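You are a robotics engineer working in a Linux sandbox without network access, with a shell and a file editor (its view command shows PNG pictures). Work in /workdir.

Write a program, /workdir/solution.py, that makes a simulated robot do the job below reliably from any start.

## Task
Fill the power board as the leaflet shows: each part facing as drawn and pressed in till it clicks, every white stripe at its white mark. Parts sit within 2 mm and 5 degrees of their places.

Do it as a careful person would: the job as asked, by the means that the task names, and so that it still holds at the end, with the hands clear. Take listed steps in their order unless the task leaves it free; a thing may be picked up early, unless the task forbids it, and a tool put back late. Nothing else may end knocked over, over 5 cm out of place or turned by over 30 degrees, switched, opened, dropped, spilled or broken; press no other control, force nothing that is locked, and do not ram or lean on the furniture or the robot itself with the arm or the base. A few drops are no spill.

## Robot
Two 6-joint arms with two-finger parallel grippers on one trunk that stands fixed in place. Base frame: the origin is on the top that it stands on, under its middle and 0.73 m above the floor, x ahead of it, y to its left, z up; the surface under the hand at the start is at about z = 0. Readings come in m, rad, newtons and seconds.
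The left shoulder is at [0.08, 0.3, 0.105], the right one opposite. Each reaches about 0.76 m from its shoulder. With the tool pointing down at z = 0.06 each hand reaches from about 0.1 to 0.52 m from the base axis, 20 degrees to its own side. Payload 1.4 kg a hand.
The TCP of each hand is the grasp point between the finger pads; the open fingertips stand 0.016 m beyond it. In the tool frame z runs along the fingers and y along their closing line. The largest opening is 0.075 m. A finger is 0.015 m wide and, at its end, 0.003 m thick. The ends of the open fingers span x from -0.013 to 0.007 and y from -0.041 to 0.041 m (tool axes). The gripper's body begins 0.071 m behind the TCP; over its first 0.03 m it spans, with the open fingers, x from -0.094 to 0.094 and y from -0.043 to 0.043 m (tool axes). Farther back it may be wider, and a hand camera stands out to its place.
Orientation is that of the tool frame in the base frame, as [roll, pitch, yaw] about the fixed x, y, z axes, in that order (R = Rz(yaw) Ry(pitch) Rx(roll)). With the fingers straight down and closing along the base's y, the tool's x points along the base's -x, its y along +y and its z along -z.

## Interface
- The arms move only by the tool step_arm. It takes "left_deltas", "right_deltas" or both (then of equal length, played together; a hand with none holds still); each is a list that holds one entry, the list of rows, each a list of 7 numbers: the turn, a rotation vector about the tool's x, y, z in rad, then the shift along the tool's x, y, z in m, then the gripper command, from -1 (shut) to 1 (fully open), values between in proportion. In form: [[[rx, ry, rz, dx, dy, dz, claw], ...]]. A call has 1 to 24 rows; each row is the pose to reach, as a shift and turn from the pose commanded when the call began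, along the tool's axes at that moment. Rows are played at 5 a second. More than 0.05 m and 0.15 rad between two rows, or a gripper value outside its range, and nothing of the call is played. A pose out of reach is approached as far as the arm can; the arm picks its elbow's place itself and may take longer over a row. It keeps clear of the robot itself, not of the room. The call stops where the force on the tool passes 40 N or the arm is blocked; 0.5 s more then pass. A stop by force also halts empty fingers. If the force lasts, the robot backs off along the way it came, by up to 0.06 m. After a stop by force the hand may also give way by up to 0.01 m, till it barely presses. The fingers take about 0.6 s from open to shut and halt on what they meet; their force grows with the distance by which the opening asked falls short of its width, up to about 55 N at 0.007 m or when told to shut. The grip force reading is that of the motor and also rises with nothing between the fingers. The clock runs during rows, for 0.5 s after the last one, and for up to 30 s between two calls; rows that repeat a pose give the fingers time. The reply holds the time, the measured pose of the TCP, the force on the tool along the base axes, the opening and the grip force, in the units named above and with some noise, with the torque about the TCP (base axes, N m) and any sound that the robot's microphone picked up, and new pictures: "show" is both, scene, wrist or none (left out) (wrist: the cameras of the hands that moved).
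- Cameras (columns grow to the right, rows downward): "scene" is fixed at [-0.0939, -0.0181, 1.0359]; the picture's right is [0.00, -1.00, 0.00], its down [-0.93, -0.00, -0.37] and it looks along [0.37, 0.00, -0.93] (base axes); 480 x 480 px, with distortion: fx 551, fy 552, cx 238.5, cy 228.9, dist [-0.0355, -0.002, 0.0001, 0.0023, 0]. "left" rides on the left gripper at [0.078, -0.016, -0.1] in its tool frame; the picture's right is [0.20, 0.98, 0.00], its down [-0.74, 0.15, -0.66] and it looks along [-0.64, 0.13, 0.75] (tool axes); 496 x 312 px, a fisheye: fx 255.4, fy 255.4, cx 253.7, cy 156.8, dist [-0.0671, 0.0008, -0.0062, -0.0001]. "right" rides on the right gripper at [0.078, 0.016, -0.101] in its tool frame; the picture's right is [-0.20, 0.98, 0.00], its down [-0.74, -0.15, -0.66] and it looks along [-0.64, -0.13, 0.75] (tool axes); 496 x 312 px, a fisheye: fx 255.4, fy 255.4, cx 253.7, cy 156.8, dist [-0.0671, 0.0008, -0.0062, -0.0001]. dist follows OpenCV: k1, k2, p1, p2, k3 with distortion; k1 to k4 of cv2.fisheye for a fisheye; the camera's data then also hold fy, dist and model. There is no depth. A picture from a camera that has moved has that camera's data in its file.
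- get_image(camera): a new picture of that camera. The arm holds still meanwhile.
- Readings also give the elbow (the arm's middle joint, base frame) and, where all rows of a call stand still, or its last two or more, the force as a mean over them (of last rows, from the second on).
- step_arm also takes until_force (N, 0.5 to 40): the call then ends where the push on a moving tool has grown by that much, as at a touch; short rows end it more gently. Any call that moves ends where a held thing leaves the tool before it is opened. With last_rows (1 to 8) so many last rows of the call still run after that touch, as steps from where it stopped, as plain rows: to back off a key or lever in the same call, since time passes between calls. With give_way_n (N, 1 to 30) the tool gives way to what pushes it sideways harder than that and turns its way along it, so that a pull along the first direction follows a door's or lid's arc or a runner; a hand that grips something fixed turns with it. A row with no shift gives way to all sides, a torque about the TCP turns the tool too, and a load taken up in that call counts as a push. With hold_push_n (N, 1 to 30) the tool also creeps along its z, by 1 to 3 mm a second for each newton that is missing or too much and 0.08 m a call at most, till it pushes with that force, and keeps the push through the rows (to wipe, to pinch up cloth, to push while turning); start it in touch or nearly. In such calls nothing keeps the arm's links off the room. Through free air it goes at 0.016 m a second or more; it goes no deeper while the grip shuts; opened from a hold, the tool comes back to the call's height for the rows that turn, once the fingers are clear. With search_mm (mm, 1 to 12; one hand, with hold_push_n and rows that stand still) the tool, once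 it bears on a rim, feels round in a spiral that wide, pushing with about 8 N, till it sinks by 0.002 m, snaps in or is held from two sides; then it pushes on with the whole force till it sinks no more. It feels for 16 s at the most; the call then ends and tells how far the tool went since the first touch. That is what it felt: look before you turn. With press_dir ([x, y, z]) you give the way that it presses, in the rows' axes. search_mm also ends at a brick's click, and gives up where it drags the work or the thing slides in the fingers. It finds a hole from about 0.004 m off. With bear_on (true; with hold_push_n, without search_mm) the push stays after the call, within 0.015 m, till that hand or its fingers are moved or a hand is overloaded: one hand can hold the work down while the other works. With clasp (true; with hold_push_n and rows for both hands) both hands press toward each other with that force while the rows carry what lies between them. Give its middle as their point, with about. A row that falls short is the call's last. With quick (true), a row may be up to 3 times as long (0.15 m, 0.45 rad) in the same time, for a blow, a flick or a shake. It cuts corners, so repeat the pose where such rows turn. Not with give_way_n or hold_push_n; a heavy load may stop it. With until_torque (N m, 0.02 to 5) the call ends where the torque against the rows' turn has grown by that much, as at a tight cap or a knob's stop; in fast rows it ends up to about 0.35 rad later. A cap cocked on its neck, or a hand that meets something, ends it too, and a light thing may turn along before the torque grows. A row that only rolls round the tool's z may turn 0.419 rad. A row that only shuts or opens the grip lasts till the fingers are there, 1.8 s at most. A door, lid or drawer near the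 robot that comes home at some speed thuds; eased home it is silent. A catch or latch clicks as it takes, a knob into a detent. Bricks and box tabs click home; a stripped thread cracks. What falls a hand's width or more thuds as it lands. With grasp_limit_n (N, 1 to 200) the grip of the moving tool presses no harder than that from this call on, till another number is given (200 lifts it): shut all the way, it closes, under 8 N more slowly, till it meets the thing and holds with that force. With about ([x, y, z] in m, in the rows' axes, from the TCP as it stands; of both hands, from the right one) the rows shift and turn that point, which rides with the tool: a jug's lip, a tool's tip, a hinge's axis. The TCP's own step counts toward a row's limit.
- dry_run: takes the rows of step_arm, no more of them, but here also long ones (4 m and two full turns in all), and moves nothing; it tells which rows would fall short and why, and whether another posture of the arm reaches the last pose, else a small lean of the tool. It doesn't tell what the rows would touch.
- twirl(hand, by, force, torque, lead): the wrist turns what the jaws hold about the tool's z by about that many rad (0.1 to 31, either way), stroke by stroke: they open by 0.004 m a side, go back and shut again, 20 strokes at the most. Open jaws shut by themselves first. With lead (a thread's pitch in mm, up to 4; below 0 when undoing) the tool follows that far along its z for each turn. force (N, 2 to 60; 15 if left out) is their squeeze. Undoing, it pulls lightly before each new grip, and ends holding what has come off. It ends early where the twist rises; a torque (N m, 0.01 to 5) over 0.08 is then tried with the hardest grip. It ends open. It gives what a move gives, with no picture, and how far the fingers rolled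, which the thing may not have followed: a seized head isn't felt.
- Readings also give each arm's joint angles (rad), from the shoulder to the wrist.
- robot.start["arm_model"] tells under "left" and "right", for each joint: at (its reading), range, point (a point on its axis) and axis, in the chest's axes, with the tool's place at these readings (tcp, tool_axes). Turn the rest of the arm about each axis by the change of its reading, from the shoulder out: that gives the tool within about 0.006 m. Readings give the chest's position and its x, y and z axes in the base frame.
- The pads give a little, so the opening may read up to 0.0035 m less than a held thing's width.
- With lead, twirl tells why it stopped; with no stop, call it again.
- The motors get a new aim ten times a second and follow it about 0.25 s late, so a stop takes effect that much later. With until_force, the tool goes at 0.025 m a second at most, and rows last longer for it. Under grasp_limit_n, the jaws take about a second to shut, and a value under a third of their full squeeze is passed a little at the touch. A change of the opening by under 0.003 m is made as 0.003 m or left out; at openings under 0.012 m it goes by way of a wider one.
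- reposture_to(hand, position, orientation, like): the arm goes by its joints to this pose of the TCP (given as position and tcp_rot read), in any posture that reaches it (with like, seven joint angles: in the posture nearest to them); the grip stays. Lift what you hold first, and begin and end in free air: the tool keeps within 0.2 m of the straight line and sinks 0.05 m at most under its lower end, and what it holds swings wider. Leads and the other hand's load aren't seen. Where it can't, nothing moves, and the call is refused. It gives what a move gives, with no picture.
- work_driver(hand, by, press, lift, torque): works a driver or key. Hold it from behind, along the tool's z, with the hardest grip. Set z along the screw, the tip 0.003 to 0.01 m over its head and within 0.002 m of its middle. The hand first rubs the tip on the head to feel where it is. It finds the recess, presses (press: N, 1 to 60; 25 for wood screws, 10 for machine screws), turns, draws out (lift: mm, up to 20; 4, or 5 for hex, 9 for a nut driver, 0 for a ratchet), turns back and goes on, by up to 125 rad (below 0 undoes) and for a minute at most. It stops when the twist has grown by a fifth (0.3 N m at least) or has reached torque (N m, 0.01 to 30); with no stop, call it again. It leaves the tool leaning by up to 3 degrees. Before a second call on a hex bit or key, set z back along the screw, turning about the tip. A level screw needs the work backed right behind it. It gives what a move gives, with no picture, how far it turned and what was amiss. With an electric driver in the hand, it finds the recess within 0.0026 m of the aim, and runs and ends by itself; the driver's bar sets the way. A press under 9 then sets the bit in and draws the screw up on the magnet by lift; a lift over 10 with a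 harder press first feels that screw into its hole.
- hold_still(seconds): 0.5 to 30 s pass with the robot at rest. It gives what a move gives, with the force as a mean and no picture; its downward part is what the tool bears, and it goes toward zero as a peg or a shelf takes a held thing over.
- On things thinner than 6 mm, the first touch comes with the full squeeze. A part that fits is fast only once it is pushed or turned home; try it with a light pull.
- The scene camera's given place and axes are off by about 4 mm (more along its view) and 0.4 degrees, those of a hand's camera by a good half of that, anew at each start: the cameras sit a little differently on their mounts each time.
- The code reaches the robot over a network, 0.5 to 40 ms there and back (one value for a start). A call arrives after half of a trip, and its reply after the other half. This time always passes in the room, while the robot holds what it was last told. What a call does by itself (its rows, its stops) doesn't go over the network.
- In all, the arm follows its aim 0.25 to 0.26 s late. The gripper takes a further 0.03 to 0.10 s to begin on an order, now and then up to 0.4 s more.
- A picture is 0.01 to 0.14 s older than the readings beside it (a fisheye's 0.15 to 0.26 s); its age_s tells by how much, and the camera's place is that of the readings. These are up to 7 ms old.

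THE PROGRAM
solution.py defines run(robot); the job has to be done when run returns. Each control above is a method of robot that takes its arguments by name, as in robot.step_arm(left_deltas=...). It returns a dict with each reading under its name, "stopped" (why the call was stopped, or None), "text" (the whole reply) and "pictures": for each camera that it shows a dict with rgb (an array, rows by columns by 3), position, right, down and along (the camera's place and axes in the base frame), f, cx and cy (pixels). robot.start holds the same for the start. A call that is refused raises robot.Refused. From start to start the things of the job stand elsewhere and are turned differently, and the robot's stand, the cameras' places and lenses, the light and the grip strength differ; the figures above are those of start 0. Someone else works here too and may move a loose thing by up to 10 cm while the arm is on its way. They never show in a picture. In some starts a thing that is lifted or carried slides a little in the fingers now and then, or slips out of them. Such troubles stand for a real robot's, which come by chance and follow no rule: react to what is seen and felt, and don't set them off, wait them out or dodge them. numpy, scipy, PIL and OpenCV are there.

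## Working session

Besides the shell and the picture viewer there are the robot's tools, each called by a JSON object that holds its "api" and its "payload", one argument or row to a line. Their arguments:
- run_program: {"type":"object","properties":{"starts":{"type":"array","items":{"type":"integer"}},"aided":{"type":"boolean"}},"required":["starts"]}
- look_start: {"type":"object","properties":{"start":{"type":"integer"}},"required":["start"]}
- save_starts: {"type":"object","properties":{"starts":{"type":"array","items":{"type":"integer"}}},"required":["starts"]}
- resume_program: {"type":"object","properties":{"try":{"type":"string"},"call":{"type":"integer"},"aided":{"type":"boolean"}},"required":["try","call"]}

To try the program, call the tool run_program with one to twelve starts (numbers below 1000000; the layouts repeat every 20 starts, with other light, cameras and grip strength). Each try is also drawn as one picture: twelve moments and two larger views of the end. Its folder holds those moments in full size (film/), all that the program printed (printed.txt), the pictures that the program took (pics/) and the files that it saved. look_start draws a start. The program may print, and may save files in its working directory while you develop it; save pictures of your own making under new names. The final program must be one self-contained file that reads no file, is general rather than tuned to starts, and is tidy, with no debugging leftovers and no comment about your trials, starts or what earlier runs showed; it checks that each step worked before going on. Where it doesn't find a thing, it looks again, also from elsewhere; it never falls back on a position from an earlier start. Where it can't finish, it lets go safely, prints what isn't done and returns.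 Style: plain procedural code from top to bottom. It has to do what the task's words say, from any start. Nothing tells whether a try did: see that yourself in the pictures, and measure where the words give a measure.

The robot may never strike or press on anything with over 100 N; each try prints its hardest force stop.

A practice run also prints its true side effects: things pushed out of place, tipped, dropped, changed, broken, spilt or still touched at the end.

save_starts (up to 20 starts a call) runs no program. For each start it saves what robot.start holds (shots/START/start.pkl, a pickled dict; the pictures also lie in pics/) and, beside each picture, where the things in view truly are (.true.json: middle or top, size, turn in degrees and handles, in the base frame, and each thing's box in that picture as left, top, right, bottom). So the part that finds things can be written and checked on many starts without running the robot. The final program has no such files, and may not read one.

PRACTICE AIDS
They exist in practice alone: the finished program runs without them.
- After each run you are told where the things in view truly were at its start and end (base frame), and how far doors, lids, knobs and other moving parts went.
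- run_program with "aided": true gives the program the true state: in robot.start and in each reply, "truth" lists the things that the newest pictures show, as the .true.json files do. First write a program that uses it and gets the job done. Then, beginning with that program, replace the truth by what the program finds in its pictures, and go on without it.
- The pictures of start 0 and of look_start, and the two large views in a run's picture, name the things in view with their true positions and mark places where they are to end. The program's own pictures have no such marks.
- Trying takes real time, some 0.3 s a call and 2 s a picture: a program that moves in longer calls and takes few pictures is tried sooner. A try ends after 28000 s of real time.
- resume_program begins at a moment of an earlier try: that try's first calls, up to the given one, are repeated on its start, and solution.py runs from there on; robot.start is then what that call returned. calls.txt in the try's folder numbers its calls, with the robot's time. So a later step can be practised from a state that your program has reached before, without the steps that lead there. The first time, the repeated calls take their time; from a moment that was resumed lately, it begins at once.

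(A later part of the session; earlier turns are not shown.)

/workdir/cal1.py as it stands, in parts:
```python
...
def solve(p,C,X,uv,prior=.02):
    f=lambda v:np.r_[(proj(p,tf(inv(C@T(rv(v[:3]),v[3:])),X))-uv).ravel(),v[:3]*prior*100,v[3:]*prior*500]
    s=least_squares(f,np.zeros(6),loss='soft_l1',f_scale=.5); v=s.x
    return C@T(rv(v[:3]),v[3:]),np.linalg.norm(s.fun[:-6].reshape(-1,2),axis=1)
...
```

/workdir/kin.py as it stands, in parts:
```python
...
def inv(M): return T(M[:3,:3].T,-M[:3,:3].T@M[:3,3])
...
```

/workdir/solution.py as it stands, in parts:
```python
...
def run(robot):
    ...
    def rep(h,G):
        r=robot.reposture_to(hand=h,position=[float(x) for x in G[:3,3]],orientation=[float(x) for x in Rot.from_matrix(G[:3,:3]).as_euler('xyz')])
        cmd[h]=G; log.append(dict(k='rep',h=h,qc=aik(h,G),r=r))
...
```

```bash
cd /workdir
mkdir -p src; cat > src/00_head.py <<'EOF'
"""Fills the power board: finds each part, turns it upright from hand to hand and presses it home."""
from types import SimpleNamespace as Record

import cv2
import numpy as np
from scipy import ndimage
from scipy.spatial.transform import Rotation

MM = 0.001
HANDS = ("left", "right")
SIDE = {"left": 1, "right": -1}
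OTHER = {"left": "right", "right": "left"}
X, Y, Z = np.eye(3)
now = Record()


# ---------------------------------------------------------------- geometry

def turn(vector):
    return cv2.Rodrigues(np.asarray(vector, float))[0]


def turn_vector(R):
    v = np.array([R[2, 1] - R[1, 2], R[0, 2] - R[2, 0], R[1, 0] - R[0, 1]]) / 2
    sine, cosine = np.linalg.norm(v), (np.trace(R) - 1) / 2
    if cosine < -0.95:
        return Rotation.from_matrix(R).as_rotvec()
    return v * np.arctan2(sine, cosine) / max(sine, 1e-12)


def turns(axis, angles):
    """Rotation matrices about one of the axes 0, 1, 2 for an array of angles."""
    i, j = (axis + 1) % 3, (axis + 2) % 3
    R = np.zeros(np.shape(angles) + (3, 3))
    R[..., axis, axis] = 1
    R[..., i, i] = R[..., j, j] = np.cos(angles)
    R[..., j, i] = np.sin(angles)
    R[..., i, j] = -R[..., j, i]
    return R


def pose(R=np.eye(3), p=(0, 0, 0)):
    R, p = np.asarray(R, float), np.asarray(p, float)
    M = np.zeros(np.broadcast_shapes(R.shape[:-2], p.shape[:-1]) + (4, 4))
    M[..., :3, :3], M[..., :3, 3], M[..., 3, 3] = R, p, 1
    return M


def shift(p):
    return pose(p=p)


def inverse(M):
    R = np.swapaxes(M[..., :3, :3], -1, -2)
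    return pose(R, -(R @ M[..., :3, 3:])[..., 0])


def carry(M, points):
    """Points moved by one pose or by each of a stack of poses."""
    moved = np.asarray(points) @ np.swapaxes(M[..., :3, :3], -1, -2)
    return moved + (M[:3, 3] if M.ndim == 2 else M[..., None, :3, 3])


def nudge(v):
    return pose(turn(v[:3]), v[3:])


def gap(A, B):
    """The turn and shift that lead from pose A to pose B, along A's axes."""
    D = inverse(A) @ B
    return np.r_[turn_vector(D[:3, :3]), D[:3, 3]]


def unit(v):
    v = np.asarray(v, float)
    return v / (np.linalg.norm(v, axis=-1, keepdims=True) + 1e-12)


def frame(z, x):
    z = unit(z)
    x = unit(x - z * np.sum(x * z, -1, keepdims=True))
    return np.stack(np.broadcast_arrays(x, np.cross(z, x), z), -1)


def grid(*values):
    """Every combination of the values, one array for each argument."""
    return [a.ravel() for a in np.meshgrid(*values, indexing="ij")]


# ---------------------------------------------------------------- arm kinematics

LIMITS = np.array([[-2.583, 3.019], [-1.535, 2.059], [0.035, 3.054], [-1.535, 1.535], [0.035, 3.106], [-2.059, 2.059]])
UPPER_ARM, FOREARM, WRIST, TOOL = 0.264, np.array([0.245, 0, 0.06]), 0.074, np.array([0.044, 0, 0.16626])


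def shoulder(hand):
    return np.array([0.06, 0.3 * SIDE[hand], 0.1048])


def links(hand, q):
    """The frames of the six joints and of the tool."""
    s, q = SIDE[hand], np.asarray(q)
    steps = [pose(turns(2, -s * q[..., 0]), shoulder(hand)),
             pose(turns(1, q[..., 1]), [0.02, 0, 0]),
             pose(turns(1, q[..., 2] - np.pi / 2), [0, 0, UPPER_ARM]),
             pose(turns(1, q[..., 3]), FOREARM),
             pose(turns(2, s * (q[..., 4] - np.pi / 2)), [WRIST, 0, 0]),
             pose(turns(1, np.pi / 2) @ turns(2, -s * q[..., 5])),
             shift(TOOL)]
    frames = steps[:1]
    for step in steps[1:]:
        frames.append(frames[-1] @ step)
    return frames


def tool_pose(hand, q):
    return links(hand, q)[-1]


def joints_for(hand, G):
    """Joint angles for one tool pose or a stack of them; NaN out of reach."""
    s = SIDE[hand]
    wrist = G[..., :3, 3] - G[..., :3, :3] @ TOOL - shoulder(hand)
    heading = np.arctan2(wrist[..., 1], wrist[..., 0])
    R = turns(2, -heading) @ G[..., :3, :3]
    pitch, yaw = np.arctan2(-R[..., 2, 2], R[..., 0, 2]), np.arcsin(np.clip(R[..., 1, 2], -1, 1))
    pitch = np.where(pitch < -np.pi / 2, pitch + 2 * np.pi, pitch)
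    out = np.hypot(wrist[..., 0], wrist[..., 1]) - 0.02 - WRIST * np.cos(pitch)
    up = wrist[..., 2] + WRIST * np.sin(pitch)
    span = np.hypot(out, up)
    cosine = (span ** 2 + UPPER_ARM ** 2 - FOREARM @ FOREARM) / (2 * span * UPPER_ARM)
    upper = np.arctan2(up, out) + np.arccos(np.where(abs(cosine) < 1, cosine, np.nan))
    fore = np.arctan2(up - UPPER_ARM * np.sin(upper), out - UPPER_ARM * np.cos(upper)) - np.arctan2(FOREARM[2], FOREARM[0])
    rest = np.swapaxes(turns(1, pitch) @ turns(2, yaw) @ turns(1, np.pi / 2), -1, -2) @ R
    roll = np.arctan2(rest[..., 1, 0], rest[..., 0, 0])
    return np.stack([-s * heading, np.pi / 2 - upper, upper - fore, pitch + fore, np.pi / 2 + s * yaw, -s * roll], -1)


def jacobian(hand, q, at):
    """How the joints turn and shift a frame that rides on the tool, along that frame's axes."""
    s, frames = SIDE[hand], links(hand, q)
    axes = np.array([k * F[:3, i] for F, i, k in zip(frames, (2, 1, 1, 1, 2, 2), (-s, 1, 1, 1, s, -s))])
    arms = at[:3, 3] - np.array([F[:3, 3] for F in frames[:6]])
    return np.r_[(axes @ at[:3, :3]).T, (np.cross(axes, arms) @ at[:3, :3]).T]


# ---------------------------------------------------------------- cameras

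def given_place(picture):
    return pose(frame(picture["along"], np.asarray(picture["right"])), picture["position"])


def project(lens, P):
    """Pixels of points that are given in the camera's frame."""
    k, x, y, z = lens["dist"], P[..., 0], P[..., 1], P[..., 2]
    if lens["model"] == "fisheye":
        r = np.hypot(x, y) + 1e-12
        t = np.arctan2(r, z)
        t2 = t * t
        s = np.where(t < 1.25, t * (1 + t2 * (k[0] + t2 * (k[1] + t2 * (k[2] + t2 * k[3])))), 9) / r
        x, y = s * x, s * y
    else:
        z = np.maximum(z, 1e-3)
        x, y = x / z, y / z
        r2 = np.minimum(x * x + y * y, 2)
        s = 1 + r2 * (k[0] + r2 * (k[1] + r2 * k[4]))
        x, y = x * s + 2 * k[2] * x * y + k[3] * (r2 + 2 * x * x), y * s + k[2] * (r2 + 2 * y * y) + 2 * k[3] * x * y
    return np.stack([lens["cx"] + lens["f"] * x, lens["cy"] + lens["fy"] * y], -1)


def rays(lens, pixels):
    """Unit directions, in the camera's frame, in which the pixels look."""
    k = lens["dist"]
    x, y = (pixels[..., 0] - lens["cx"]) / lens["f"], (pixels[..., 1] - lens["cy"]) / lens["fy"]
    d = t = np.hypot(x, y) + 1e-12
    for _ in range(8):
        t2 = np.minimum(t * t, 1.8)
        t = d / (1 + t2 * (k[0] + t2 * (k[1] + (t2 * (k[2] + t2 * k[3]) if lens["model"] == "fisheye" else 0))))
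    if lens["model"] != "fisheye":
        t = np.arctan(t)
    return np.stack([np.sin(t) * x / d, np.sin(t) * y / d, np.cos(t)], -1)


def pixel_jacobian(lens, P):
    """How the pixels of points in the camera's frame change as the points move."""
    here = project(lens, P)
    return np.stack([(project(lens, P + 1e-6 * axis) - here) / 1e-6 for axis in np.eye(3)], -1)


def motion_jacobian(points):
    """How points move under a small turn and shift of their frame."""
    J = np.zeros(points.shape + (6,))
    for i, axis in enumerate(np.eye(3)):
        J[..., i], J[..., 3 + i] = np.cross(axis, points), axis
    return J


def sample(image, pixels, how=cv2.INTER_LINEAR):
    """The image's values at an array of pixels; zero outside."""
    flat = np.asarray(pixels, np.float32).reshape(-1, 2)
    padded = np.zeros((len(flat) // 512 + 1, 512, 2), np.float32)
    padded.reshape(-1, 2)[:len(flat)] = flat
    values = cv2.remap(image, padded, None, how).reshape((-1,) + image.shape[2:])
    return values[:len(flat)].reshape(pixels.shape[:-1] + image.shape[2:])
EOF
cat > src/10_board.py <<'EOF'


# ---------------------------------------------------------------- the board's print (mm; x away from the robot, y to the left)

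BOARD_TOP = 0.0196
HOLES = [(54, 83), (44, 83), (54, 38), (44, 38), (54, -7), (44, -7), (55, -54), (55, -90), (40, -72), (7, 82), (7, 68),
         (-15, 89), (-15, 61), (-2, 17), (-2, -1), (-49, 97), (-57, 97), (-53, 77), (-49, 54), (-57, 54), (-53, 34),
         (-51.7, -67.84), (-51.7, -78), (-51.7, -88.16)]
OUTLINES = [(49, -72, 14.8, 25.8), (-4, 75, 16.8, 21.8), (-2, 8, 9.8, 16.8), (-53, 87, 8.8, 15.3), (-53, 44, 8.8, 15.3),
            (-55, -78, 8.8, 16.8)]
WHITE_BARS = [(-23.5, 75, 2.1, 5), (-53, 105, 9, 1.9), (-53, 62, 9, 1.9)]
CIRCLES = [(49, 83), (49, 38), (49, -7)]
TRACKS = [(7.6, [(55, 95), (55, -54)]), (7.6, [(43, 95), (43, -30), (36, -40), (36, -72)]), (4.6, [(43, 82), (7, 82)]),
          (4.6, [(7, 68), (7, 40), (-2, 30), (-2, 17)]), (4.6, [(-2, -1), (-2, -20), (6, -26), (43, -26)]),
          (3.6, [(-15, 89), (-26, 97), (-49, 97)]), (3.6, [(-15, 61), (-26, 54), (-49, 54)]),
          (4.6, [(-53, 77), (-34.5, 68), (-34.5, 0)]), (4.6, [(-53, 34), (-53, 22), (-61.5, 11), (-61.5, 0)]),
          (4.6, [(-34.5, -28), (-34.5, -70), (-43, -78), (-51.7, -78)]),
          (4.6, [(-61.5, -28), (-61.5, -49), (-52, -59), (-51.7, -67.84)])]
SMALL_CHIPS = [(16, -40 - 7 * i) for i in range(8)] + [(-2 - 5 * i, 36) for i in range(3)]
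LETTERS = [(69, 103, 4), (69, 60, 4.3), (69, 15, 4.3), (67, -38, 6.8), (-16, 46, 4), (-17, 8, 4), (-20, -66, 9), (-28, -39, 4),
           (-68, -39, 4), (-67, 87, 4.5), (-67, 44, 4.5), (-69, -78, 9.5)]
PRINT_SPAN, PRINT_STEP = np.array([90, 130]), 0.5


def draw_print():
    """The board from above, as a colour picture."""
    fine = 4
    scale = fine / PRINT_STEP
    image = np.full((int(2 * PRINT_SPAN[0] * scale), int(2 * PRINT_SPAN[1] * scale), 3), 95, np.uint8)

    def at(points):
        return np.round(((PRINT_SPAN - np.array(points, float))[:, ::-1] * scale + (fine - 1) / 2) * 16).astype(np.int32)

    def fill(points, colour):
        cv2.fillPoly(image, [at(points)], colour, shift=4)

    def rectangle(x, y, dx, dy):
        return [(x - dx, y - dy), (x - dx, y + dy), (x + dx, y + dy), (x + dx, y - dy)]

    def arc(x, y, r, half=np.pi):
        return [(x - r * np.cos(a), y + r * np.sin(a)) for a in np.linspace(-half, half, 60)]

    def stroke(points, closed, colour, width):
        cv2.polylines(image, [at(points)], closed, colour, int(width * scale), shift=4)

    white = (205, 210, 205)
    fill(rectangle(0, 0, 75, 110), (38, 88, 58))
    for width, points in TRACKS:
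        stroke(points, False, (46, 114, 74), width)
    fill(rectangle(49, 97.2, 12, 2.2), (38, 88, 58))
    for x, y, dx, dy in OUTLINES:
        stroke(rectangle(x, y, dx, dy), True, white, 0.6)
    for bar in WHITE_BARS:
        fill(rectangle(*bar), white)
    for x, y in CIRCLES:
        stroke(arc(x, y, 18.3), True, white, 0.5)
        fill(arc(x, y, 23.5, 0.42) + arc(x, y, 11, 0.42)[::-1], white)
    for x, y in SMALL_CHIPS:
        fill(rectangle(x, y, 0.9, 1.7), (30, 36, 32))
    for x, y, dy in LETTERS:
        fill(rectangle(x, y, 2.4, dy), (120, 150, 130))
    for x, y in HOLES:
        fill(arc(x, y, 2.8), (175, 178, 175))
        fill(arc(x, y, 1.6), (25, 25, 25))
    for side in (-1, 1):
        fill(rectangle(0, side * 114, 60, 6.5), (120, 124, 130))
    fill(rectangle(-7, -67, 5, 31), (190, 186, 170))
    return cv2.resize(image, None, fx=1 / fine, fy=1 / fine, interpolation=cv2.INTER_AREA).astype(np.float32)


def print_marks():
    """Middle and half width of the places of the print that are matched in pictures."""
    corners = [(x + i * dx, y + j * dy) for x, y, dx, dy in OUTLINES for i in (-1, 1) for j in (-1, 1) if y + j * dy < 100]
    wedges = [(x - r, y + j * w) for x, y in CIRCLES for r, w in ((21.5, 9), (12, 4)) for j in (-1, 1)]
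    crossings = [(x + 6 * i, y + 17.5 * j) for x, y in CIRCLES for i in (-1, 1) for j in (-1, 1)]
    others = [(-23.5, 75), (7, 40), (-2, -20), (-34.5, 68), (-34.5, 54), (-43, -76), (-60, -50), (16, -47), (16, -61),
              (16, -75), (16, -86), (-7, 36)]
    return [(x, y, 4) for x, y in HOLES + corners + wedges] + [(x, y, 6) for x, y in crossings + others]


PRINT, MARKS = draw_print(), print_marks()


def from_above(lens, image, camera, span, step):
    """The image as it lies on the plane z = 0 of the frame in which the camera's pose is given."""
    xs, ys = np.meshgrid(np.arange(span[0], -span[0], -step), np.arange(span[1], -span[1], -step), indexing="ij")
    return sample(image, project(lens, carry(inverse(camera), np.stack([xs, ys, 0 * xs], -1) * MM)))


def greenness(rgb):
    return np.clip((rgb[..., 1] - np.maximum(rgb[..., 0], rgb[..., 2])) / (rgb[..., 1] + 10), -0.05, 0.3)


def print_search(view, camera, reach, headings, heights):
    """The camera's pose over the board at which the green of the picture best matches the board, and that match."""
    wanted = cv2.resize(greenness(PRINT), None, fx=0.25, fy=0.25, interpolation=cv2.INTER_AREA)
    green, best = cv2.GaussianBlur(greenness(view.rgb), (0, 0), 0.7), (-1, camera)
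    for heading, height in zip(*grid(headings, heights)):
        trial = pose(turn(heading * Z), height * Z) @ camera
        match = cv2.matchTemplate(from_above(view.lens, green, trial, PRINT_SPAN + reach, 2), wanted, cv2.TM_CCOEFF_NORMED)
        if match.max() > best[0]:
            cell = np.unravel_index(match.argmax(), match.shape)
            best = match.max(), shift(np.r_[2 * np.array(cell) - reach, 0] * MM) @ trial
    return best


def print_matches(view, camera, reach):
    """Marks of the print that are found within reach (mm) of where they are expected: points, pixels, quality."""
    above = from_above(view.lens, view.rgb[..., :2].mean(-1), camera, PRINT_SPAN, PRINT_STEP)
    free = from_above(view.lens, view.free, camera, PRINT_SPAN, PRINT_STEP)
    grey, w, found = PRINT[..., :2].mean(-1), int(reach / PRINT_STEP), []
    for x, y, half in MARKS:
        r, c, h = *np.round((PRINT_SPAN - (x, y)) / PRINT_STEP).astype(int), int(half / PRINT_STEP)
        point = np.r_[PRINT_SPAN - np.array([r, c]) * PRINT_STEP, 0] * MM
        line = camera[:3, 3] - point
        grain = np.linalg.norm(line) / view.lens["f"] / (PRINT_STEP * MM) / np.sqrt(max(unit(line)[2], 0.01))
        if min(r, c) < h + w or free[r - h:r + h + 1, c - h:c + h + 1].min() < 0.9 or grain > 6:
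            continue
        patch = cv2.GaussianBlur(grey[r - h - 6:r + h + 7, c - h - 6:c + h + 7], (0, 0), 0.65 * grain)[6:-6, 6:-6]
        match = cv2.matchTemplate(above[r - h - w:r + h + w + 1, c - h - w:c + h + w + 1], patch, cv2.TM_CCOEFF_NORMED)
        i, j = np.unravel_index(match.argmax(), match.shape)
        if match[i, j] > 0.75 and 0 < i < match.shape[0] - 1 and 0 < j < match.shape[1] - 1:
            off = np.array([i - w + peak(*match[i - 1:i + 2, j]), j - w + peak(*match[i, j - 1:j + 2]), 0])
            found.append([*point, *project(view.lens, carry(inverse(camera), point - off * PRINT_STEP * MM)), match[i, j]])
    found = np.array(found).reshape(-1, 6)
    return found[:, :3], found[:, 3:5], found[:, 5]


def peak(before, at, after):
    """Where the top of a parabola through three values lies."""
    return (before - after) / (2 * (before + after - 2 * at) - 1e-9)


def fit_camera(lens, camera, spread, points, pixels, quality):
    """The camera's pose from matched points and its expected pose; also what the points alone tell, and their number."""
    fitted, trust = camera, np.linalg.inv(spread)
    noise = 0.12 + 1.2 * (1 - quality)
    for tolerance in (12, 8, 5, 3, 2, 2, 2):
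        seen = carry(inverse(fitted), points)
        miss = (pixels - project(lens, seen)) / noise[:, None]
        weight = 1 / (1 + (miss ** 2).sum(1) / tolerance ** 2) ** 2
        J = -pixel_jacobian(lens, seen) @ motion_jacobian(seen) / noise[:, None, None]
        told = np.einsum("n,nai,naj->ij", weight, J, J)
        pull = np.einsum("n,nai,na->i", weight, J, miss)
        fitted = fitted @ nudge(np.linalg.solve(told + trust, pull + trust @ gap(fitted, camera)))
    return fitted, told, trust @ gap(camera, fitted), int((weight > 0.3).sum())


def register(view, camera, spread):
    """Fits the camera's pose over the board to the print, from an expected pose with the given covariance."""
    J = motion_jacobian(inverse(camera)[:3, 3])
    doubt = np.sqrt(np.trace(J @ spread @ J.T)) / MM
    starts = [camera]
    if doubt > 4:
        found = print_search(view, camera, 50, np.arange(-0.12, 0.13, 0.03), (-0.012, 0, 0.012))[1]
        starts = [shift([x, y, 0]) @ found for x, y in np.array([(0, 0), (1, 1), (-1, -1), (1, -1), (-1, 1)]) * 0.005]
    best = camera, np.zeros((6, 6)), np.zeros(6), 0
    for fitted in starts:
        for reach in (6, 4, 2.5, 1.5) if doubt > 4 else (3.5, 1.5):
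            matches = print_matches(view, fitted, reach)
            result = fit_camera(view.lens, fitted if reach > 2 and doubt > 4 else camera if doubt <= 4 else fitted, spread, *matches)
            fitted = result[0]
        best = max(best, result, key=lambda r: r[3])
        if best[3] >= 25:
            break
    return best
EOF
cat > build.py <<'EOF'
import glob,sys
s=''.join(open(f).read() for f in sorted(glob.glob('/workdir/src/*.py')))
open('/workdir/lib.py','w').write(s)
EOF
python3 build.py; cat > t1.py <<'EOF'
from lib import *
import pickle,time
np.set_printoptions(precision=2,suppress=True,linewidth=200)
O,H0=pickle.load(open('cal2.pkl','rb'))
ims=[];ws=[];E={}
sp=np.diag([.04]*3+[.015]*3)**2
for o in O:
    v=Record(lens=o['p'],rgb=o['p']['rgb'].astype(np.float32),free=np.ones((312,496),np.float32))
    C=o['C']
    for k in range(2):
        m=print_matches(v,C,2); C,told,_,n=fit_camera(v.lens,C,sp,*m)
    d=rays(v.lens,m[1])@C[:3,:3].T; P=C[:3,3]-d*(C[2,3]/d[:,2])[:,None]
    for a,b in zip(m[0],P): E.setdefault(tuple((a[:2]*1000).round(1).tolist()),[]).append((b-a)[:2]*1000)
    o['C2']=C
    im=from_above(v.lens,v.rgb,C,PRINT_SPAN,.25)
    g=(im[...,1]-np.maximum(im[...,0],im[...,2]))>15
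    w=cv2.erode(cv2.morphologyEx(g.astype(np.uint8),cv2.MORPH_CLOSE,np.ones((55,55))),np.ones((5,5)))+1e-3
    xs,ys=np.meshgrid(np.arange(90,-90,-.25),np.arange(130,-130,-.25),indexing='ij')
    D=np.sqrt((xs/1000-C[0,3])**2+(ys/1000-C[1,3])**2+C[2,3]**2); w=w*(C[2,3]/D**2)**6
    ims=im*w[...,None]+(ims if len(ims) else 0); ws=w+(ws if len(ws) else 0)
print(len(MARKS),len(E))
for k,e in E.items():
    m=np.median(e,0)
    if abs(m).max()>.2 or np.std(e,0).max()>.4: print(k,len(e),m,np.std(e,0),end=' | ')
mos=ims/ws[...,None]
P=cv2.warpAffine(PRINT,np.array([[2,0,0],[0,2,0.]]),(1040,720))
cv2.imwrite('v/a.png',np.vstack([mos*1.2,np.clip(128+2*(mos-cv2.GaussianBlur(P,(0,0),1.6)),0,255)])[...,::-1].clip(0,255).astype(np.uint8))
pickle.dump(O,open('cal4.pkl','wb'))
EOF
python3 t1.py
```

```text
82 82
(-21.0, 53.0) 77 [-0.  -0.2] [0.15 0.18] | (27.5, 74.0) 72 [-0.15 -0.2 ] [0.24 0.39] | (27.5, 92.0) 70 [-0.06  0.23] [0.34 0.37] | (37.0, 79.0) 72 [-0.06 -0.28] [0.27 0.36] | (27.5, 29.0) 80 [-0.09 -0.23] [0.22 0.25] | (55.0, 100.5) 37 [ 0.01 -0.01] [0.48 0.15] | (55.0, -24.5) 72 [-0.01  0.02] [0.41 0.17] | (-2.0, -20.0) 75 [0.03 0.23] [0.16 0.26] | (-34.5, 68.0) 67 [0.44 0.01] [0.21 0.21] | (-34.5, 54.0) 67 [0.43 0.12] [0.17 0.15] | (16.0, -86.0) 19 [0.07 0.13] [0.2  0.43] | (-51.5, -68.0) 62 [-0.23  0.14] [0.1  0.07] | (-51.5, -78.0) 57 [-0.22  0.14] [0.13 0.1 ] | (-51.5, -88.0) 50 [-0.21  0.09] [0.12 0.09] | (-60.0, -50.0) 57 [ 0.51 -0.5 ] [0.28 0.37] | (16.0, -61.0) 16 [0.19 0.21] [0.2  0.29] | 
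```

View /workdir/v/a.png

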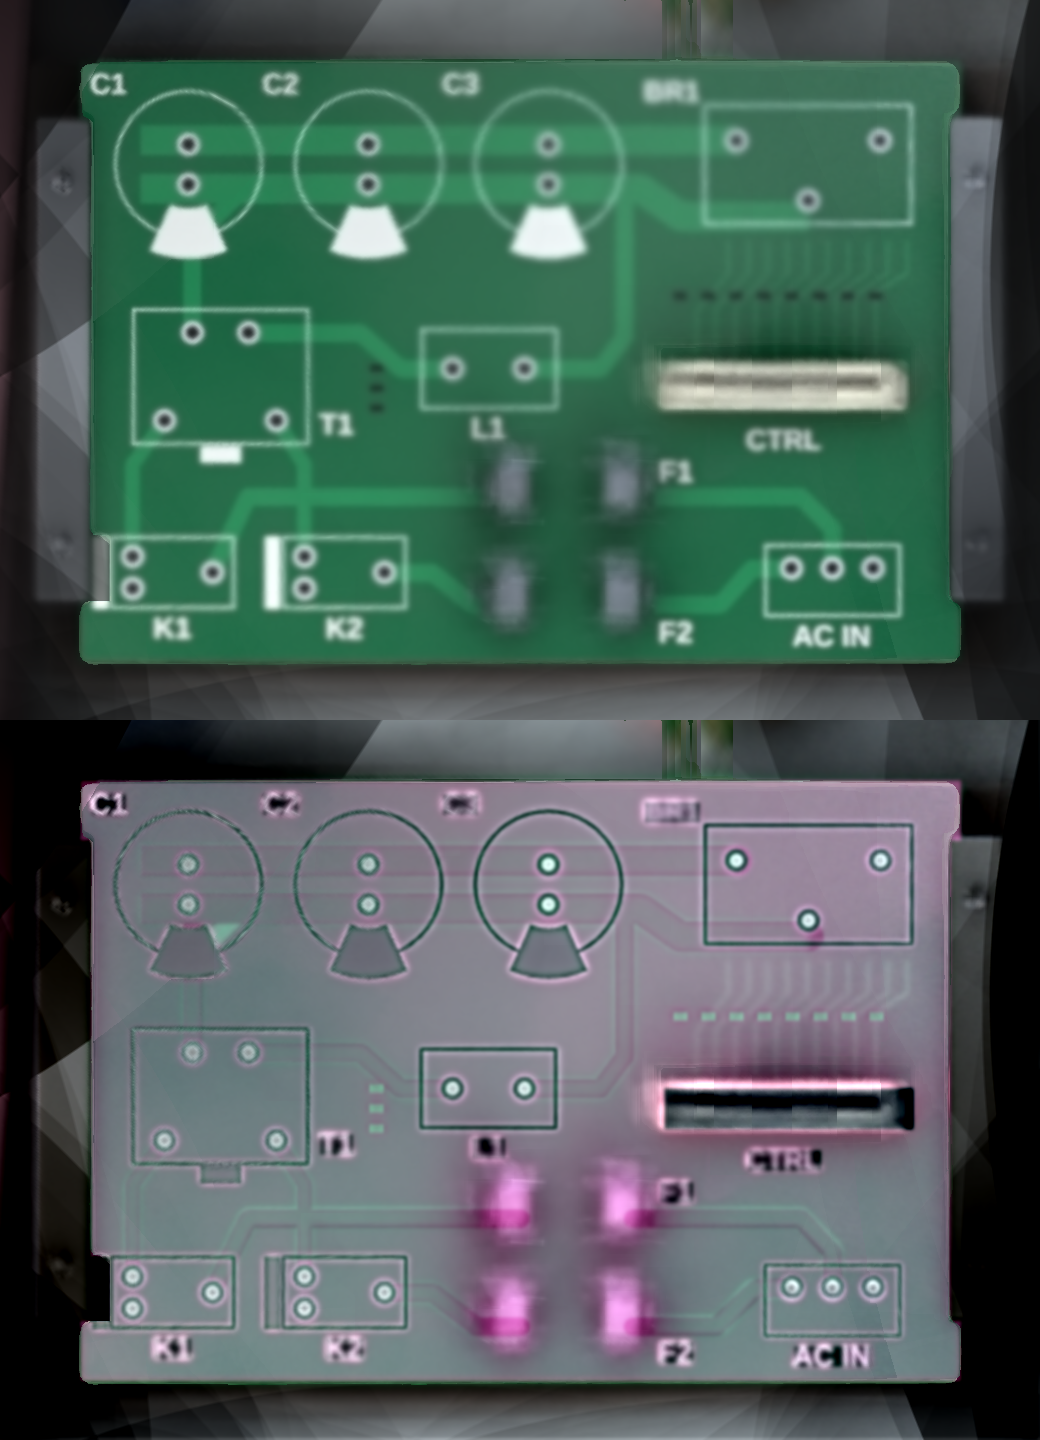

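```bash
cd /workdir; python3 - <<'EOF'
s=open('src/10_board.py').read()
s=s.replace("(-51.7, -67.84), (-51.7, -78), (-51.7, -88.16)]","(-52, -67.8), (-52, -78), (-52, -88.1)]")
s=s.replace("""          (4.6, [(-53, 77), (-34.5, 68), (-34.5, 0)]), (4.6, [(-53, 34), (-53, 22), (-61.5, 11), (-61.5, 0)]),
          (4.6, [(-34.5, -28), (-34.5, -70), (-43, -78), (-51.7, -78)]),
          (4.6, [(-61.5, -28), (-61.5, -49), (-52, -59), (-51.7, -67.84)])]""","""          (4.6, [(-53, 77), (-34, 68), (-34, 8)]), (4.6, [(-53, 34), (-53, 22), (-61, 12), (-61, 8)]),
          (4.6, [(-34, -34), (-34, -70), (-42, -78), (-52, -78)]), (4.6, [(-61, -34), (-61, -50), (-52, -58), (-52, -68)])]""")
s=s.replace("(-34.5, 68), (-34.5, 54), (-43, -76), (-60, -50), (16, -47), (16, -61),\n              (16, -75), (16, -86), (-7, 36)]","(-34, 68), (-34, 54), (-42, -76), (-60, -50), (16, -47), (16, -75), (-7, 36)]")
s=s.replace("(3.6, [(-15, 89)","(3.8, [(-15, 89)").replace("(3.6, [(-15, 61)","(3.8, [(-15, 61)").replace("fill(arc(x, y, 2.8), (175, 178, 175))","fill(arc(x, y, 2.9), (175, 178, 175))").replace("fill(arc(x, y, 1.6), (25, 25, 25))","fill(arc(x, y, 1.45), (25, 25, 25))")
i=s.index("def register(")
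s=s[:i]+'''def register(view, camera, spread):
    """Fits the camera's pose over the board to the print, from an expected pose with the given covariance."""
    J = motion_jacobian(inverse(camera)[:3, 3])
    starts, reaches = [camera], (3.5, 1.5)
    if np.sqrt(np.trace(J @ spread @ J.T)) > 5 * MM:
        found = print_search(view, camera, 50, np.arange(-0.12, 0.13, 0.03), (-0.012, 0, 0.012))[1]
        starts = [shift([x, y, 0]) @ found for x, y in np.array([(0, 0), (1, 1), (-1, -1), (1, -1), (-1, 1)]) * 0.005]
        reaches, spread = (6, 4, 2.5, 1.5), np.diag([0.06] * 3 + [0.02] * 3) ** 2
    results = []
    for start in starts:
        results.append((start,))
        for reach in reaches:
            results[-1] = fit_camera(view.lens, start, spread, *print_matches(view, results[-1][0], reach))
        if results[-1][3] >= 25:
            break
    return max(results, key=lambda result: result[3])
'''
s=s.replace('''def fit_camera(lens, camera, spread, points, pixels, quality):
    """The camera's pose from matched points and its expected pose; also what the points alone tell, and their number."""''','''def fit_camera(lens, camera, spread, points, pixels, quality):
    """The camera's pose from matched points and an expected pose; the points' information, their pull and their number."""''')
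s=s.replace("for tolerance in (12, 8, 5, 3, 2, 2, 2):","for tolerance in (1000, 30, 12, 8, 5, 3, 2, 2, 2):")
open('src/10_board.py','w').write(s)
EOF
cat > src/20_calib.py <<'EOF'


# ---------------------------------------------------------------- self-calibration on the board's print
# now.errors: the board's x, y, z and heading; then for each arm six joint offsets, six of the camera's mount, four of sag.

ERROR_SPREAD = np.r_[0.02, 0.02, 0.003, 0.04, np.tile([0.035] * 6 + [0.005] * 3 + [0.002] * 3 + [0.002, 0.003, 0.006, 0.006], 2)]
ARM_ERRORS = {"left": slice(4, 20), "right": slice(20, 36)}
BACKLASH = np.array([0.003, 0.0013, 0.0005, 0.0005, 0.0014, 0.001])
READING_NOISE = np.diag([0.0018] * 3 + [0.0005] * 3) ** 2
MASSES = [(1, 1.3, (0, 0, 0.13)), (2, 0.9, (0.12, 0, 0.05)), (3, 0.45, (0.06, 0, 0.03)), (4, 0.4, (0.03, 0, 0)), (5, 0.7, (0.015, 0, 0.08))]


def board_pose():
    return pose(turn(now.errors[3] * Z), now.errors[:3])


def weight_torques(hand, q):
    """The torques that the arm's weight puts on its second to fifth joint, less their usual values."""
    frames = links(hand, q)
    axes = [frames[1][:3, 1], frames[2][:3, 1], frames[3][:3, 1], SIDE[hand] * frames[4][:3, 2]]
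    moments = np.cumsum([9.81 * mass * carry(frames[k], middle) for k, mass, middle in MASSES[::-1]], 0)[::-1]
    weights = np.cumsum([9.81 * mass for _, mass, _ in MASSES[::-1]])[::-1]
    arms = [moments[j] - weights[j] * frames[j + 1][:3, 3] for j in range(4)]
    return np.array([a[1] * r[0] - a[0] * r[1] for a, r in zip(axes, arms)]) - [7.5, 5.3, 0.4, 0]


def joint_errors(hand, q):
    """True less read joint angles."""
    errors = now.errors[ARM_ERRORS[hand]]
    return errors[:6] + np.r_[0, errors[12:] * weight_torques(hand, q), 0]


def camera_mount(hand):
    return now.mount[hand] @ nudge(now.errors[ARM_ERRORS[hand]][6:12])


def read_tool(hand):
    return pose(Rotation.from_euler("xyz", now.reading[hand + "_tcp_rot"]).as_matrix(), now.reading[hand + "_position"])


def read_joints(hand):
    return joints_for(hand, read_tool(hand))


def taut_joints(hand):
    """The read joint angles less the play that the motors have taken up."""
    q = read_joints(hand)
    return q - BACKLASH * np.clip((now.aim[hand] - q) / 0.004, -1, 1)


def true_joints(hand):
    q = taut_joints(hand)
    return q + joint_errors(hand, q)


def true_tool(hand):
    return tool_pose(hand, true_joints(hand))


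def expected_camera(hand, q):
    """The camera's pose over the board at these read joint angles, and how it depends on now.errors."""
    angles = q + joint_errors(hand, q)
    camera = tool_pose(hand, angles) @ camera_mount(hand)
    by_joints, J = jacobian(hand, angles, camera), np.zeros((6, len(now.errors)))
    J[:, ARM_ERRORS[hand]] = np.c_[by_joints, np.eye(6), by_joints[:, 1:5] * weight_torques(hand, q)]
    J[3:, :3] = -camera[:3, :3].T
    J[:, 3] = -np.r_[camera[2, :3], np.cross(Z, camera[:3, 3] - now.errors[:3]) @ camera[:3, :3]]
    return inverse(board_pose()) @ camera, J


def calibrate():
    """Fits now.errors to all the sights of the board."""
    for _ in range(2 if len(now.sights) < 12 else 1):
        trust = np.diag(ERROR_SPREAD ** -2.0)
        pull = trust @ (now.first_errors - now.errors)
        for sight in now.sights:
            camera, J = expected_camera(sight.hand, sight.q)
            blend = np.linalg.inv(np.eye(6) + sight.told @ READING_NOISE)
            miss = sight.told @ gap(camera, sight.camera) + sight.pull
            trust += J.T @ blend @ sight.told @ J
            pull += J.T @ blend @ miss
        now.spread = np.linalg.inv(trust)
        now.errors = now.errors + now.spread @ pull


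def place_view(view):
    """Sets the camera's pose of a hand's picture from the joint angles and, where it shows, from the board."""
    camera, J = expected_camera(view.hand, view.q)
    fitted, told, pull, view.marks = register(view, camera, J @ now.spread @ J.T + READING_NOISE)
    if view.marks >= 10:
        now.sights = [s for s in now.sights if s.hand != view.hand or s.marks > view.marks + 5 or abs(s.q - view.q).max() > 0.15]
        now.sights.append(Record(hand=view.hand, q=view.q, camera=fitted, told=told, pull=pull, marks=view.marks))
        calibrate()
    view.camera = board_pose() @ (fitted if view.marks >= 4 else camera)
    view.tool = view.camera @ inverse(camera_mount(view.hand))
EOF
cat > src/30_motion.py <<'EOF'


# ---------------------------------------------------------------- motion

FRICTION = np.array([0.005, 0.019, 0.0145, 0.0105, 0.012, 0.011])
WIDEST = 0.075


def note(reply):
    now.reading = reply
    return reply


def play(aims, opening=None, quick=False, **options):
    """Commands the hands through rows of joint angles; aims and opening are keyed by hand. Returns why it stopped."""
    now.opening.update(opening or {})
    count = max(len(rows) for rows in aims.values())
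    for first in range(0, count, 24):
        deltas = {}
        for hand, rows in aims.items():
            rows = [rows[min(i, len(rows) - 1)] for i in range(first, min(first + 24, count))]
            origin, claw = tool_pose(hand, now.aim[hand]), float(np.clip(2 * now.opening[hand] / WIDEST - 1, -1, 1))
            deltas[hand + "_deltas"] = [[gap(origin, G).tolist() + [claw] for G in tool_pose(hand, np.array(rows))]]
            now.aim[hand] = rows[-1]
        if quick:
            options["quick"] = True
        if note(now.robot.step_arm(**deltas, **options))["stopped"]:
            return now.reading["stopped"]
    return None


def spaced(hand, path, shift_step, turn_step):
    """Rows along a path of joint angles, no farther apart than the steps."""
    fine = np.concatenate([np.linspace(a, b, 12, endpoint=False) for a, b in zip(path, path[1:])] + [path[-1:]])
    G = tool_pose(hand, fine)
    D = inverse(G[:-1]) @ G[1:]
    turned = np.arccos(np.clip((np.trace(D[:, :3, :3], axis1=1, axis2=2) - 1) / 2, -1, 1))
    steps = np.maximum.reduce([np.linalg.norm(D[:, :3, 3], axis=1) / shift_step, turned / turn_step,
                               abs(np.diff(fine, axis=0)).max(1) / (1.2 * turn_step)])
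    along = np.r_[0, np.cumsum(steps + 1e-9)]
    wanted = np.linspace(0, along[-1], int(along[-1]) + 2)[1:]
    return np.stack([np.interp(wanted, along, fine[:, j]) for j in range(6)], -1)


def aims_along(hand, path, shift_step, turn_step, rest=1):
    """Rows of aims that make the true joint angles follow the path, leading each joint by its friction."""
    rows = spaced(hand, np.array([true_joints(hand), *path]), shift_step, turn_step)
    going = np.clip(np.diff(np.r_[[true_joints(hand)], rows], axis=0) / 0.0015, -1, 1)
    errors = np.linspace(joint_errors(hand, read_joints(hand)), joint_errors(hand, rows[-1]), len(rows) + 1)[1:]
    aims = np.clip(rows - errors + (FRICTION + BACKLASH) * going, LIMITS[:, 0] + 0.003, LIMITS[:, 1] - 0.003)
    return list(aims) + [aims[-1]] * rest


def sweep(paths, opening=None):
    """Moves hands briskly through free air along paths of true joint angles."""
    aims = {hand: aims_along(hand, path, 0.07, 0.26) for hand, path in paths.items()}
    for hand, rows in aims.items():
        rows.insert(0, (now.aim[hand] + rows[0]) / 2)
    return play(aims, opening, quick=True)


def line(A, B, count=5):
    """Poses along the straight way from A to B."""
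    v = gap(A, B)
    return np.array([A @ nudge(v * k / count) for k in range(1, count + 1)])


def glide(hand, G, step=0.02, **options):
    """Moves the tool straight to the true pose G."""
    return play({hand: aims_along(hand, joints_for(hand, line(true_tool(hand), G)), step, 0.07)}, **options)


def set_aim(hand, G):
    """Gives the arm an absolute aim, near the true pose G."""
    q = joints_for(hand, G)
    q = q - joint_errors(hand, q)
    G = tool_pose(hand, q)
    note(now.robot.reposture_to(hand=hand, position=G[:3, 3].tolist(), orientation=Rotation.from_matrix(G[:3, :3]).as_euler("xyz").tolist()))
    now.aim[hand] = q


def make_view(name, picture):
    lens = {key: picture[key] for key in ("f", "fy", "cx", "cy", "dist", "model")}
    view = Record(hand=name, lens=lens, rgb=picture["rgb"].astype(np.float32), camera=given_place(picture))
    view.free = np.ones(view.rgb.shape[:2], np.float32)
    if name != "scene":
        view.q, view.width = taut_joints(name), now.reading[name + "_width"]
        place_view(view)
    return view


def look(name):
    return make_view(name, now.robot.get_image(camera=name)["pictures"][name])


def begin(robot):
    now.robot, now.reading, now.sights = robot, robot.start, []
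    now.opening = {hand: WIDEST for hand in HANDS}
    now.aim = {hand: read_joints(hand) for hand in HANDS}
    now.mount = {hand: inverse(read_tool(hand)) @ given_place(robot.start["pictures"][hand]) for hand in HANDS}
    now.first_errors = np.r_[0.34, 0, BOARD_TOP, np.zeros(33)]
    now.errors, now.spread = now.first_errors, np.diag(ERROR_SPREAD ** 2)
EOF
python3 build.py
cat > dev.py <<'EOF'
from lib import *
import lib,pickle,time
np.set_printoptions(precision=4,suppress=True,linewidth=200)
def down(yaw=0,t=0,s=0,roll=0): return turn([0,0,yaw])@turn([s,0,0])@frame([np.sin(t),0,-np.cos(t)],np.array([-np.cos(t),0,-np.sin(t)]))@turn([0,0,roll])
def okq(q,m=.06): return ((q>LIMITS[:,0]+m)&(q<LIMITS[:,1]-m)).all(-1)
LOG=[]
def snap(h,tag=None):
    v=look(h); d=dict(vars(v)); d['rgb']=v.rgb.astype(np.uint8); d.pop('free'); d['tag']=tag; d['board']=board_pose()
    d['tools']={k:true_tool(k) for k in HANDS}; d['widths']={k:now.reading[k+'_width'] for k in HANDS}; d['qs']={k:taut_joints(k) for k in HANDS}
    LOG.append(d); return v
def save(): pickle.dump(dict(log=LOG,errors=now.errors,mount=now.mount,truth=now.robot.start.get('truth'),sights=[vars(s) for s in now.sights]),open('log.pkl','wb'))
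def goto(h,G,zmin=.07):
    q0=true_joints(h); q=joints_for(h,G)
    path=[q]
    if tool_pose(h,np.linspace(q0,q,20))[:,2,3].min()<min(zmin,G[2,3]-.005,true_tool(h)[2,3]-.005):
        m=(q0+q)/2; m[1]-=.1; m[2]-=.2; path=[m,q]
    st=sweep({h:path})
    if st: print('STOP',st)
def start(robot,n=6):
    begin(robot)
    tr={x['name']:x for x in robot.start['truth']}
    c=np.array(tr['gas nozzle']['centre'])-[.01,.4,0] if 'gas nozzle' in tr else np.array(tr['fan housing']['centre'])-[.01,-.405,0]
    now.first_errors[:2]=c[:2]
    rng=np.random.default_rng(1)
    for h in HANDS:
        s=SIDE[h]
        set_aim(h,pose(down(0,.3),[.36,.32*s,.15]))
    for h in HANDS:
        s=SIDE[h];Gs=[]
        for roll in np.linspace(-1.3,1.3,n):
          for _ in range(3000):
            hd=np.arctan2(c[1]-.3*s,c[0]-.06)
            R=down(hd,rng.uniform(-.1,.6),rng.uniform(-.5,.5),roll+rng.uniform(-.3,.3))
            a=R@[-.4,0,.91]
            if a[2]>-.7: continue
            G=pose(R,np.r_[c[:2],.02]-a*rng.uniform(.2,.28)-R@[.078,0,-.1])
            if G[2,3]>.085 and okq(joints_for(h,G),.1): Gs.append(G); break
        for G in Gs:
            goto(h,G); v=snap(h,'cal'); print(h,v.marks,end=' ')
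        goto(h,pose(down(0,.3),[.33,.36*s,.15]))
    print(now.errors)
EOF
cat > solution.py <<'EOF'
import sys
sys.path.insert(0,'/workdir')
from dev import *
def aimcam(h,eye,target,roll):
    z=unit(np.array(target)-eye); best=None
    for r in np.linspace(-np.pi,np.pi,73):
        Rc=frame(z,np.cross(z,Z))@turn([0,0,r])@turn([-.33,0,0])
        G=pose(Rc,eye)@inverse(camera_mount(h)); q=joints_for(h,G)
        if okq(q) and G[2,3]>.07 and (best is None or abs(q[5]-roll)<best[0]): best=(abs(q[5]-roll),G)
    return best and best[1]
def run(robot):
    start(robot)
    goto('left',pose(down(0,0),[.36,.1,.1]))
    for w in (.075,.05,.03,.015,0):
        play({h:[now.aim[h]]*4 for h in HANDS},{h:w for h in HANDS})
        for h in HANDS: snap(h,'w')
    play({h:[now.aim[h]]*3 for h in HANDS},{'left':.04,'right':.075})
    goto('right',pose(down(1.3,.6),[.3,-.13,.12]))
    for roll in (-1.9,-1.2,-.5,.2,1.,1.6):
        goto('left',pose(down(-.3,0,0,roll),[.3,.1,.1]))
        snap('left','self')
        for z,t in ((.12,.6),):
            snap('right','g')
    goto('left',pose(down(-1.3,.9),[.3,.1,.12]))
    for roll in (-1.7,0,1.7):
        goto('left',pose(down(-1.4,1.2,0,roll),[.25,.02,.14]))
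        snap('right','g')
    # closeness
    P=np.array([.28,0,.13])
    A=pose(down(-1.3,.8),P); goto('left',A); play({'left':[now.aim['left']]*3,'right':[now.aim['right']]*3},{'left':.03,'right':.028})
    B=pose(frame(A[:3,0]*-1,A[:3,1]),P)
    print(joints_for('right',B))
    goto('right',B@shift([0,0,-.08]))
    for d in (.05,.03,.02,.01,.005,0):
        st=glide('right',B@shift([0,0,-d]))
        print(d,st,gap(B,true_tool('right')),gap(A,true_tool('left')),now.reading['right_ft_force'])
        if st: print(now.reading['text'])
        if d in (.05,.01,0): snap('right','h'); snap('left','h')
    save()
EOF
```

```text
(no output)
```

{"api": "run_program", "payload": {
  "starts": [0],
  "aided": true
}}

```text
start 0: the program crashed; ended at 73 s after 73 calls; force stops 0; side effects: none; picture: runs/005_start0/film.png
truly, at the start (base frame, m): striped capacitor middle [0.519, 0.27, 0.018], turned 100.0 degrees; striped capacitor middle [0.243, 0.341, 0.018], turned -178.0 degrees; striped capacitor middle [0.388, 0.305, 0.018], turned 48.0 degrees; board relay middle [0.465, 0.085, 0.008], turned -165.0 degrees; board relay middle [0.235, 0.142, 0.008], turned -107.0 degrees; ring choke middle [0.47, -0.06, 0.008], turned -154.0 degrees; finned rectifier middle [0.359, -0.29, 0.016], turned 151.0 degrees; board transformer middle [0.496, -0.326, 0.022], turned 3.0 degrees; terminal block middle [0.163, -0.032, 0.008], turned 64.0 degrees; cartridge fuse middle [0.206, -0.041, 0.005], turned 95.0 degrees; cartridge fuse middle [0.135, -0.192, 0.005], turned 118.0 degrees; control card middle [0.166, -0.116, 0.006], turned -45.0 degrees; gas nozzle middle [0.36, 0.4, 0.039], turned -90.0 degrees; pink parts pad middle [0.363, 0.187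, 0.006], turned -94.0 degrees; grey parts pad middle [0.35, -0.205, 0.011], turned -90.0 degrees; fan housing middle [0.36, -0.405, 0.021], turned -90.0 degrees
truly, at the end (base frame, m): striped capacitor middle [0.519, 0.27, 0.018], turned 100.0 degrees; striped capacitor middle [0.243, 0.341, 0.018], turned -178.0 degrees; striped capacitor middle [0.388, 0.305, 0.018], turned 48.0 degrees; board relay middle [0.465, 0.085, 0.008], turned -165.0 degrees; board relay middle [0.235, 0.142, 0.008], turned -107.0 degrees; ring choke middle [0.47, -0.06, 0.008], turned -154.0 degrees; board transformer middle [0.496, -0.326, 0.022], turned 3.0 degrees; terminal block middle [0.163, -0.032, 0.008], turned 64.0 degrees; cartridge fuse middle [0.206, -0.041, 0.005], turned 95.0 degrees; cartridge fuse middle [0.135, -0.192, 0.005], turned 118.0 degrees; control card middle [0.166, -0.116, 0.006], turned -45.0 degrees; grey parts pad middle [0.35, -0.205, 0.011], turned -90.0 degrees; pink parts pad middle [0.363, 0.187, 0.006], turned -94.0 degrees; fan housing middle [0.36, -0.405, 0.021], turned -90.0 degrees; rivet rack middle [0.24, -0.44, 0.008], turned -90.0 degrees; power board leaflet middle [0.624, 0.0, 0.133], turned -90.0 degrees
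left 66 left 62 left 0 left 1 left 0 left 58 right 55 right 5 right 2 right 59 right 1 right 3 [ 0.3637  0.0041  0.0089  0.0316 -0.063   0.0688  0.0206 -0.0479 -0.0196 -0.0416 -0.0074 -0.01   -0.0062 -0.0013  0.0058 -0.0104 -0.0117  0.0102  0.032   0.0087 -0.0413  0.0343  0.0245 -0.0393
 -0.0388 -0.0563 -0.0028 -0.0007  0.0013 -0.0032  0.0011  0.0022 -0.0007  0.0002  0.0008 -0.0002]
[ 1.2193  1.5109  1.0287  3.0755  1.989  -1.0956]
Traceback (most recent call last):
  File "solution.py", line 33, in run
    goto('right',B@shift([0,0,-.08]))
    ~~~~^^^^^^^^^^^^^^^^^^^^^^^^^^^^^
  File "/workdir/dev.py", line 17, in goto
    st=sweep({h:path})
  File "/workdir/lib.py", line 517, in sweep
    aims = {hand: aims_along(hand, path, 0.07, 0.26) for hand, path in paths.items()}
                  ~~~~~~~~~~^^^^^^^^^^^^^^^^^^^^^^^^
  File "/workdir/lib.py", line 508, in aims_along
    rows = spaced(hand, np.array([true_joints(hand), *path]), shift_step, turn_step)
  File "/workdir/lib.py", line 502, in spaced
    wanted = np.linspace(0, along[-1], int(along[-1]) + 2)[1:]
                                       ~~~^^^^^^^^^^^
ValueError: cannot convert float NaN to integer
```

```bash
cd /workdir; cat > t2.py <<'EOF'
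from dev import *
for s in (0,20,10):
    L=[l for l in pickle.load(open(f'runs/004_start{s}/log.pkl','rb')) if l['k']=='pic']
    st=dict(L[0]['r']); st['pictures']={'left':L[0]['r']['pictures']['left'],'right':L[-1]['r']['pictures']['right']}
    for k in ('right_position','right_tcp_rot'): st[k]=L[-1]['r'][k]
    begin(Record(start=st)); now.first_errors[:2]=.35,0
    t0=time.time()
    for l in L:
        now.reading=l['r']; now.aim[l['h']]=l['qc']
        c=expected_camera(l['h'],taut_joints(l['h']))[0]; c=board_pose()@c
        v=make_view(l['h'],l['r']['pictures'][l['h']])
        print(v.marks,'%.1f'%(np.linalg.norm(gap(c,v.camera)[3:])*1e3),end=' | ')
    print(time.time()-t0);print(now.errors[:4],now.errors[4:20],now.errors[20:],sep='\n')
EOF
python3 t2.py
```

```text
66 7.2 | 73 5.6 | 61 0.6 | 64 0.8 | 64 1.0 | 56 3.9 | 66 0.6 | 64 0.3 | 67 1.1 | 59 1.0 | 66 0.3 | 71 0.9 | 69 0.6 | 59 1.1 | 55 5.5 | 51 2.1 | 52 3.3 | 56 0.8 | 56 0.6 | 50 0.2 | 54 0.7 | 50 0.7 | 55 0.5 | 47 0.6 | 52 0.5 | 48 0.2 | 55 0.7 | 63 1.0 | 6.2027747631073
[0.3419 0.0055 0.0217 0.0179]
[-0.0218  0.0037  0.0068  0.0599  0.0014 -0.0191 -0.0041  0.0023  0.0005  0.0018  0.0017  0.0008  0.0006  0.0025  0.0059  0.0011]
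[ 0.0122 -0.0035  0.0115  0.0078 -0.0106  0.0172 -0.0071  0.0016  0.0029 -0.0009 -0.0017  0.0038  0.0011  0.0005  0.0048  0.0045]
53 7.8 | 50 1.1 | 53 4.4 | 52 0.7 | 53 0.9 | 61 1.1 | 43 0.9 | 54 0.7 | 54 1.9 | 56 1.1 | 64 0.9 | 47 0.3 | 50 0.3 | 53 0.9 | 65 6.9 | 68 4.1 | 57 1.0 | 62 1.4 | 68 0.7 | 61 0.6 | 58 0.5 | 58 0.7 | 55 0.9 | 51 2.0 | 54 0.8 | 65 0.7 | 62 0.7 | 53 0.5 | 4.595718860626221
[0.3414 0.0057 0.0225 0.0198]
[-0.0217  0.0021  0.0121  0.0576 -0.001  -0.013   0.0014  0.0038  0.004  -0.0003  0.0007 -0.0017  0.0002 -0.0019  0.005   0.0057]
[ 0.0129 -0.0061  0.0096  0.0115 -0.0105  0.0138 -0.0032  0.001   0.0004  0.0009  0.0018 -0.0011  0.0009 -0.0007  0.0107  0.0035]
46 6.1 | 47 2.4 | 59 4.2 | 3 0.0 | 1 0.0 | 64 1.8 | 61 0.4 | 61 1.3 | 61 1.1 | 52 0.7 | 60 0.9 | 54 1.2 | 58 0.7 | 56 0.8 | 62 3.5 | 58 0.6 | 61 1.0 | 60 2.8 | 48 0.8 | 60 1.8 | 59 0.7 | 67 1.0 | 55 0.4 | 36 1.8 | 47 0.9 | 56 0.7 | 56 0.9 | 48 1.2 | 3.709672212600708
[0.3568 0.001  0.0201 0.0003]
[ 0.0112 -0.0012  0.0037 -0.0263  0.0404  0.0133 -0.0053  0.0054  0.0055 -0.0009  0.0001 -0.0034  0.0005  0.0001  0.006   0.0001]
[-0.0058  0.0134 -0.0052 -0.0122  0.0049  0.0195  0.0001  0.0024  0.0027 -0.0001 -0.0006 -0.0014 -0.      0.0014  0.0035  0.0001]
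```

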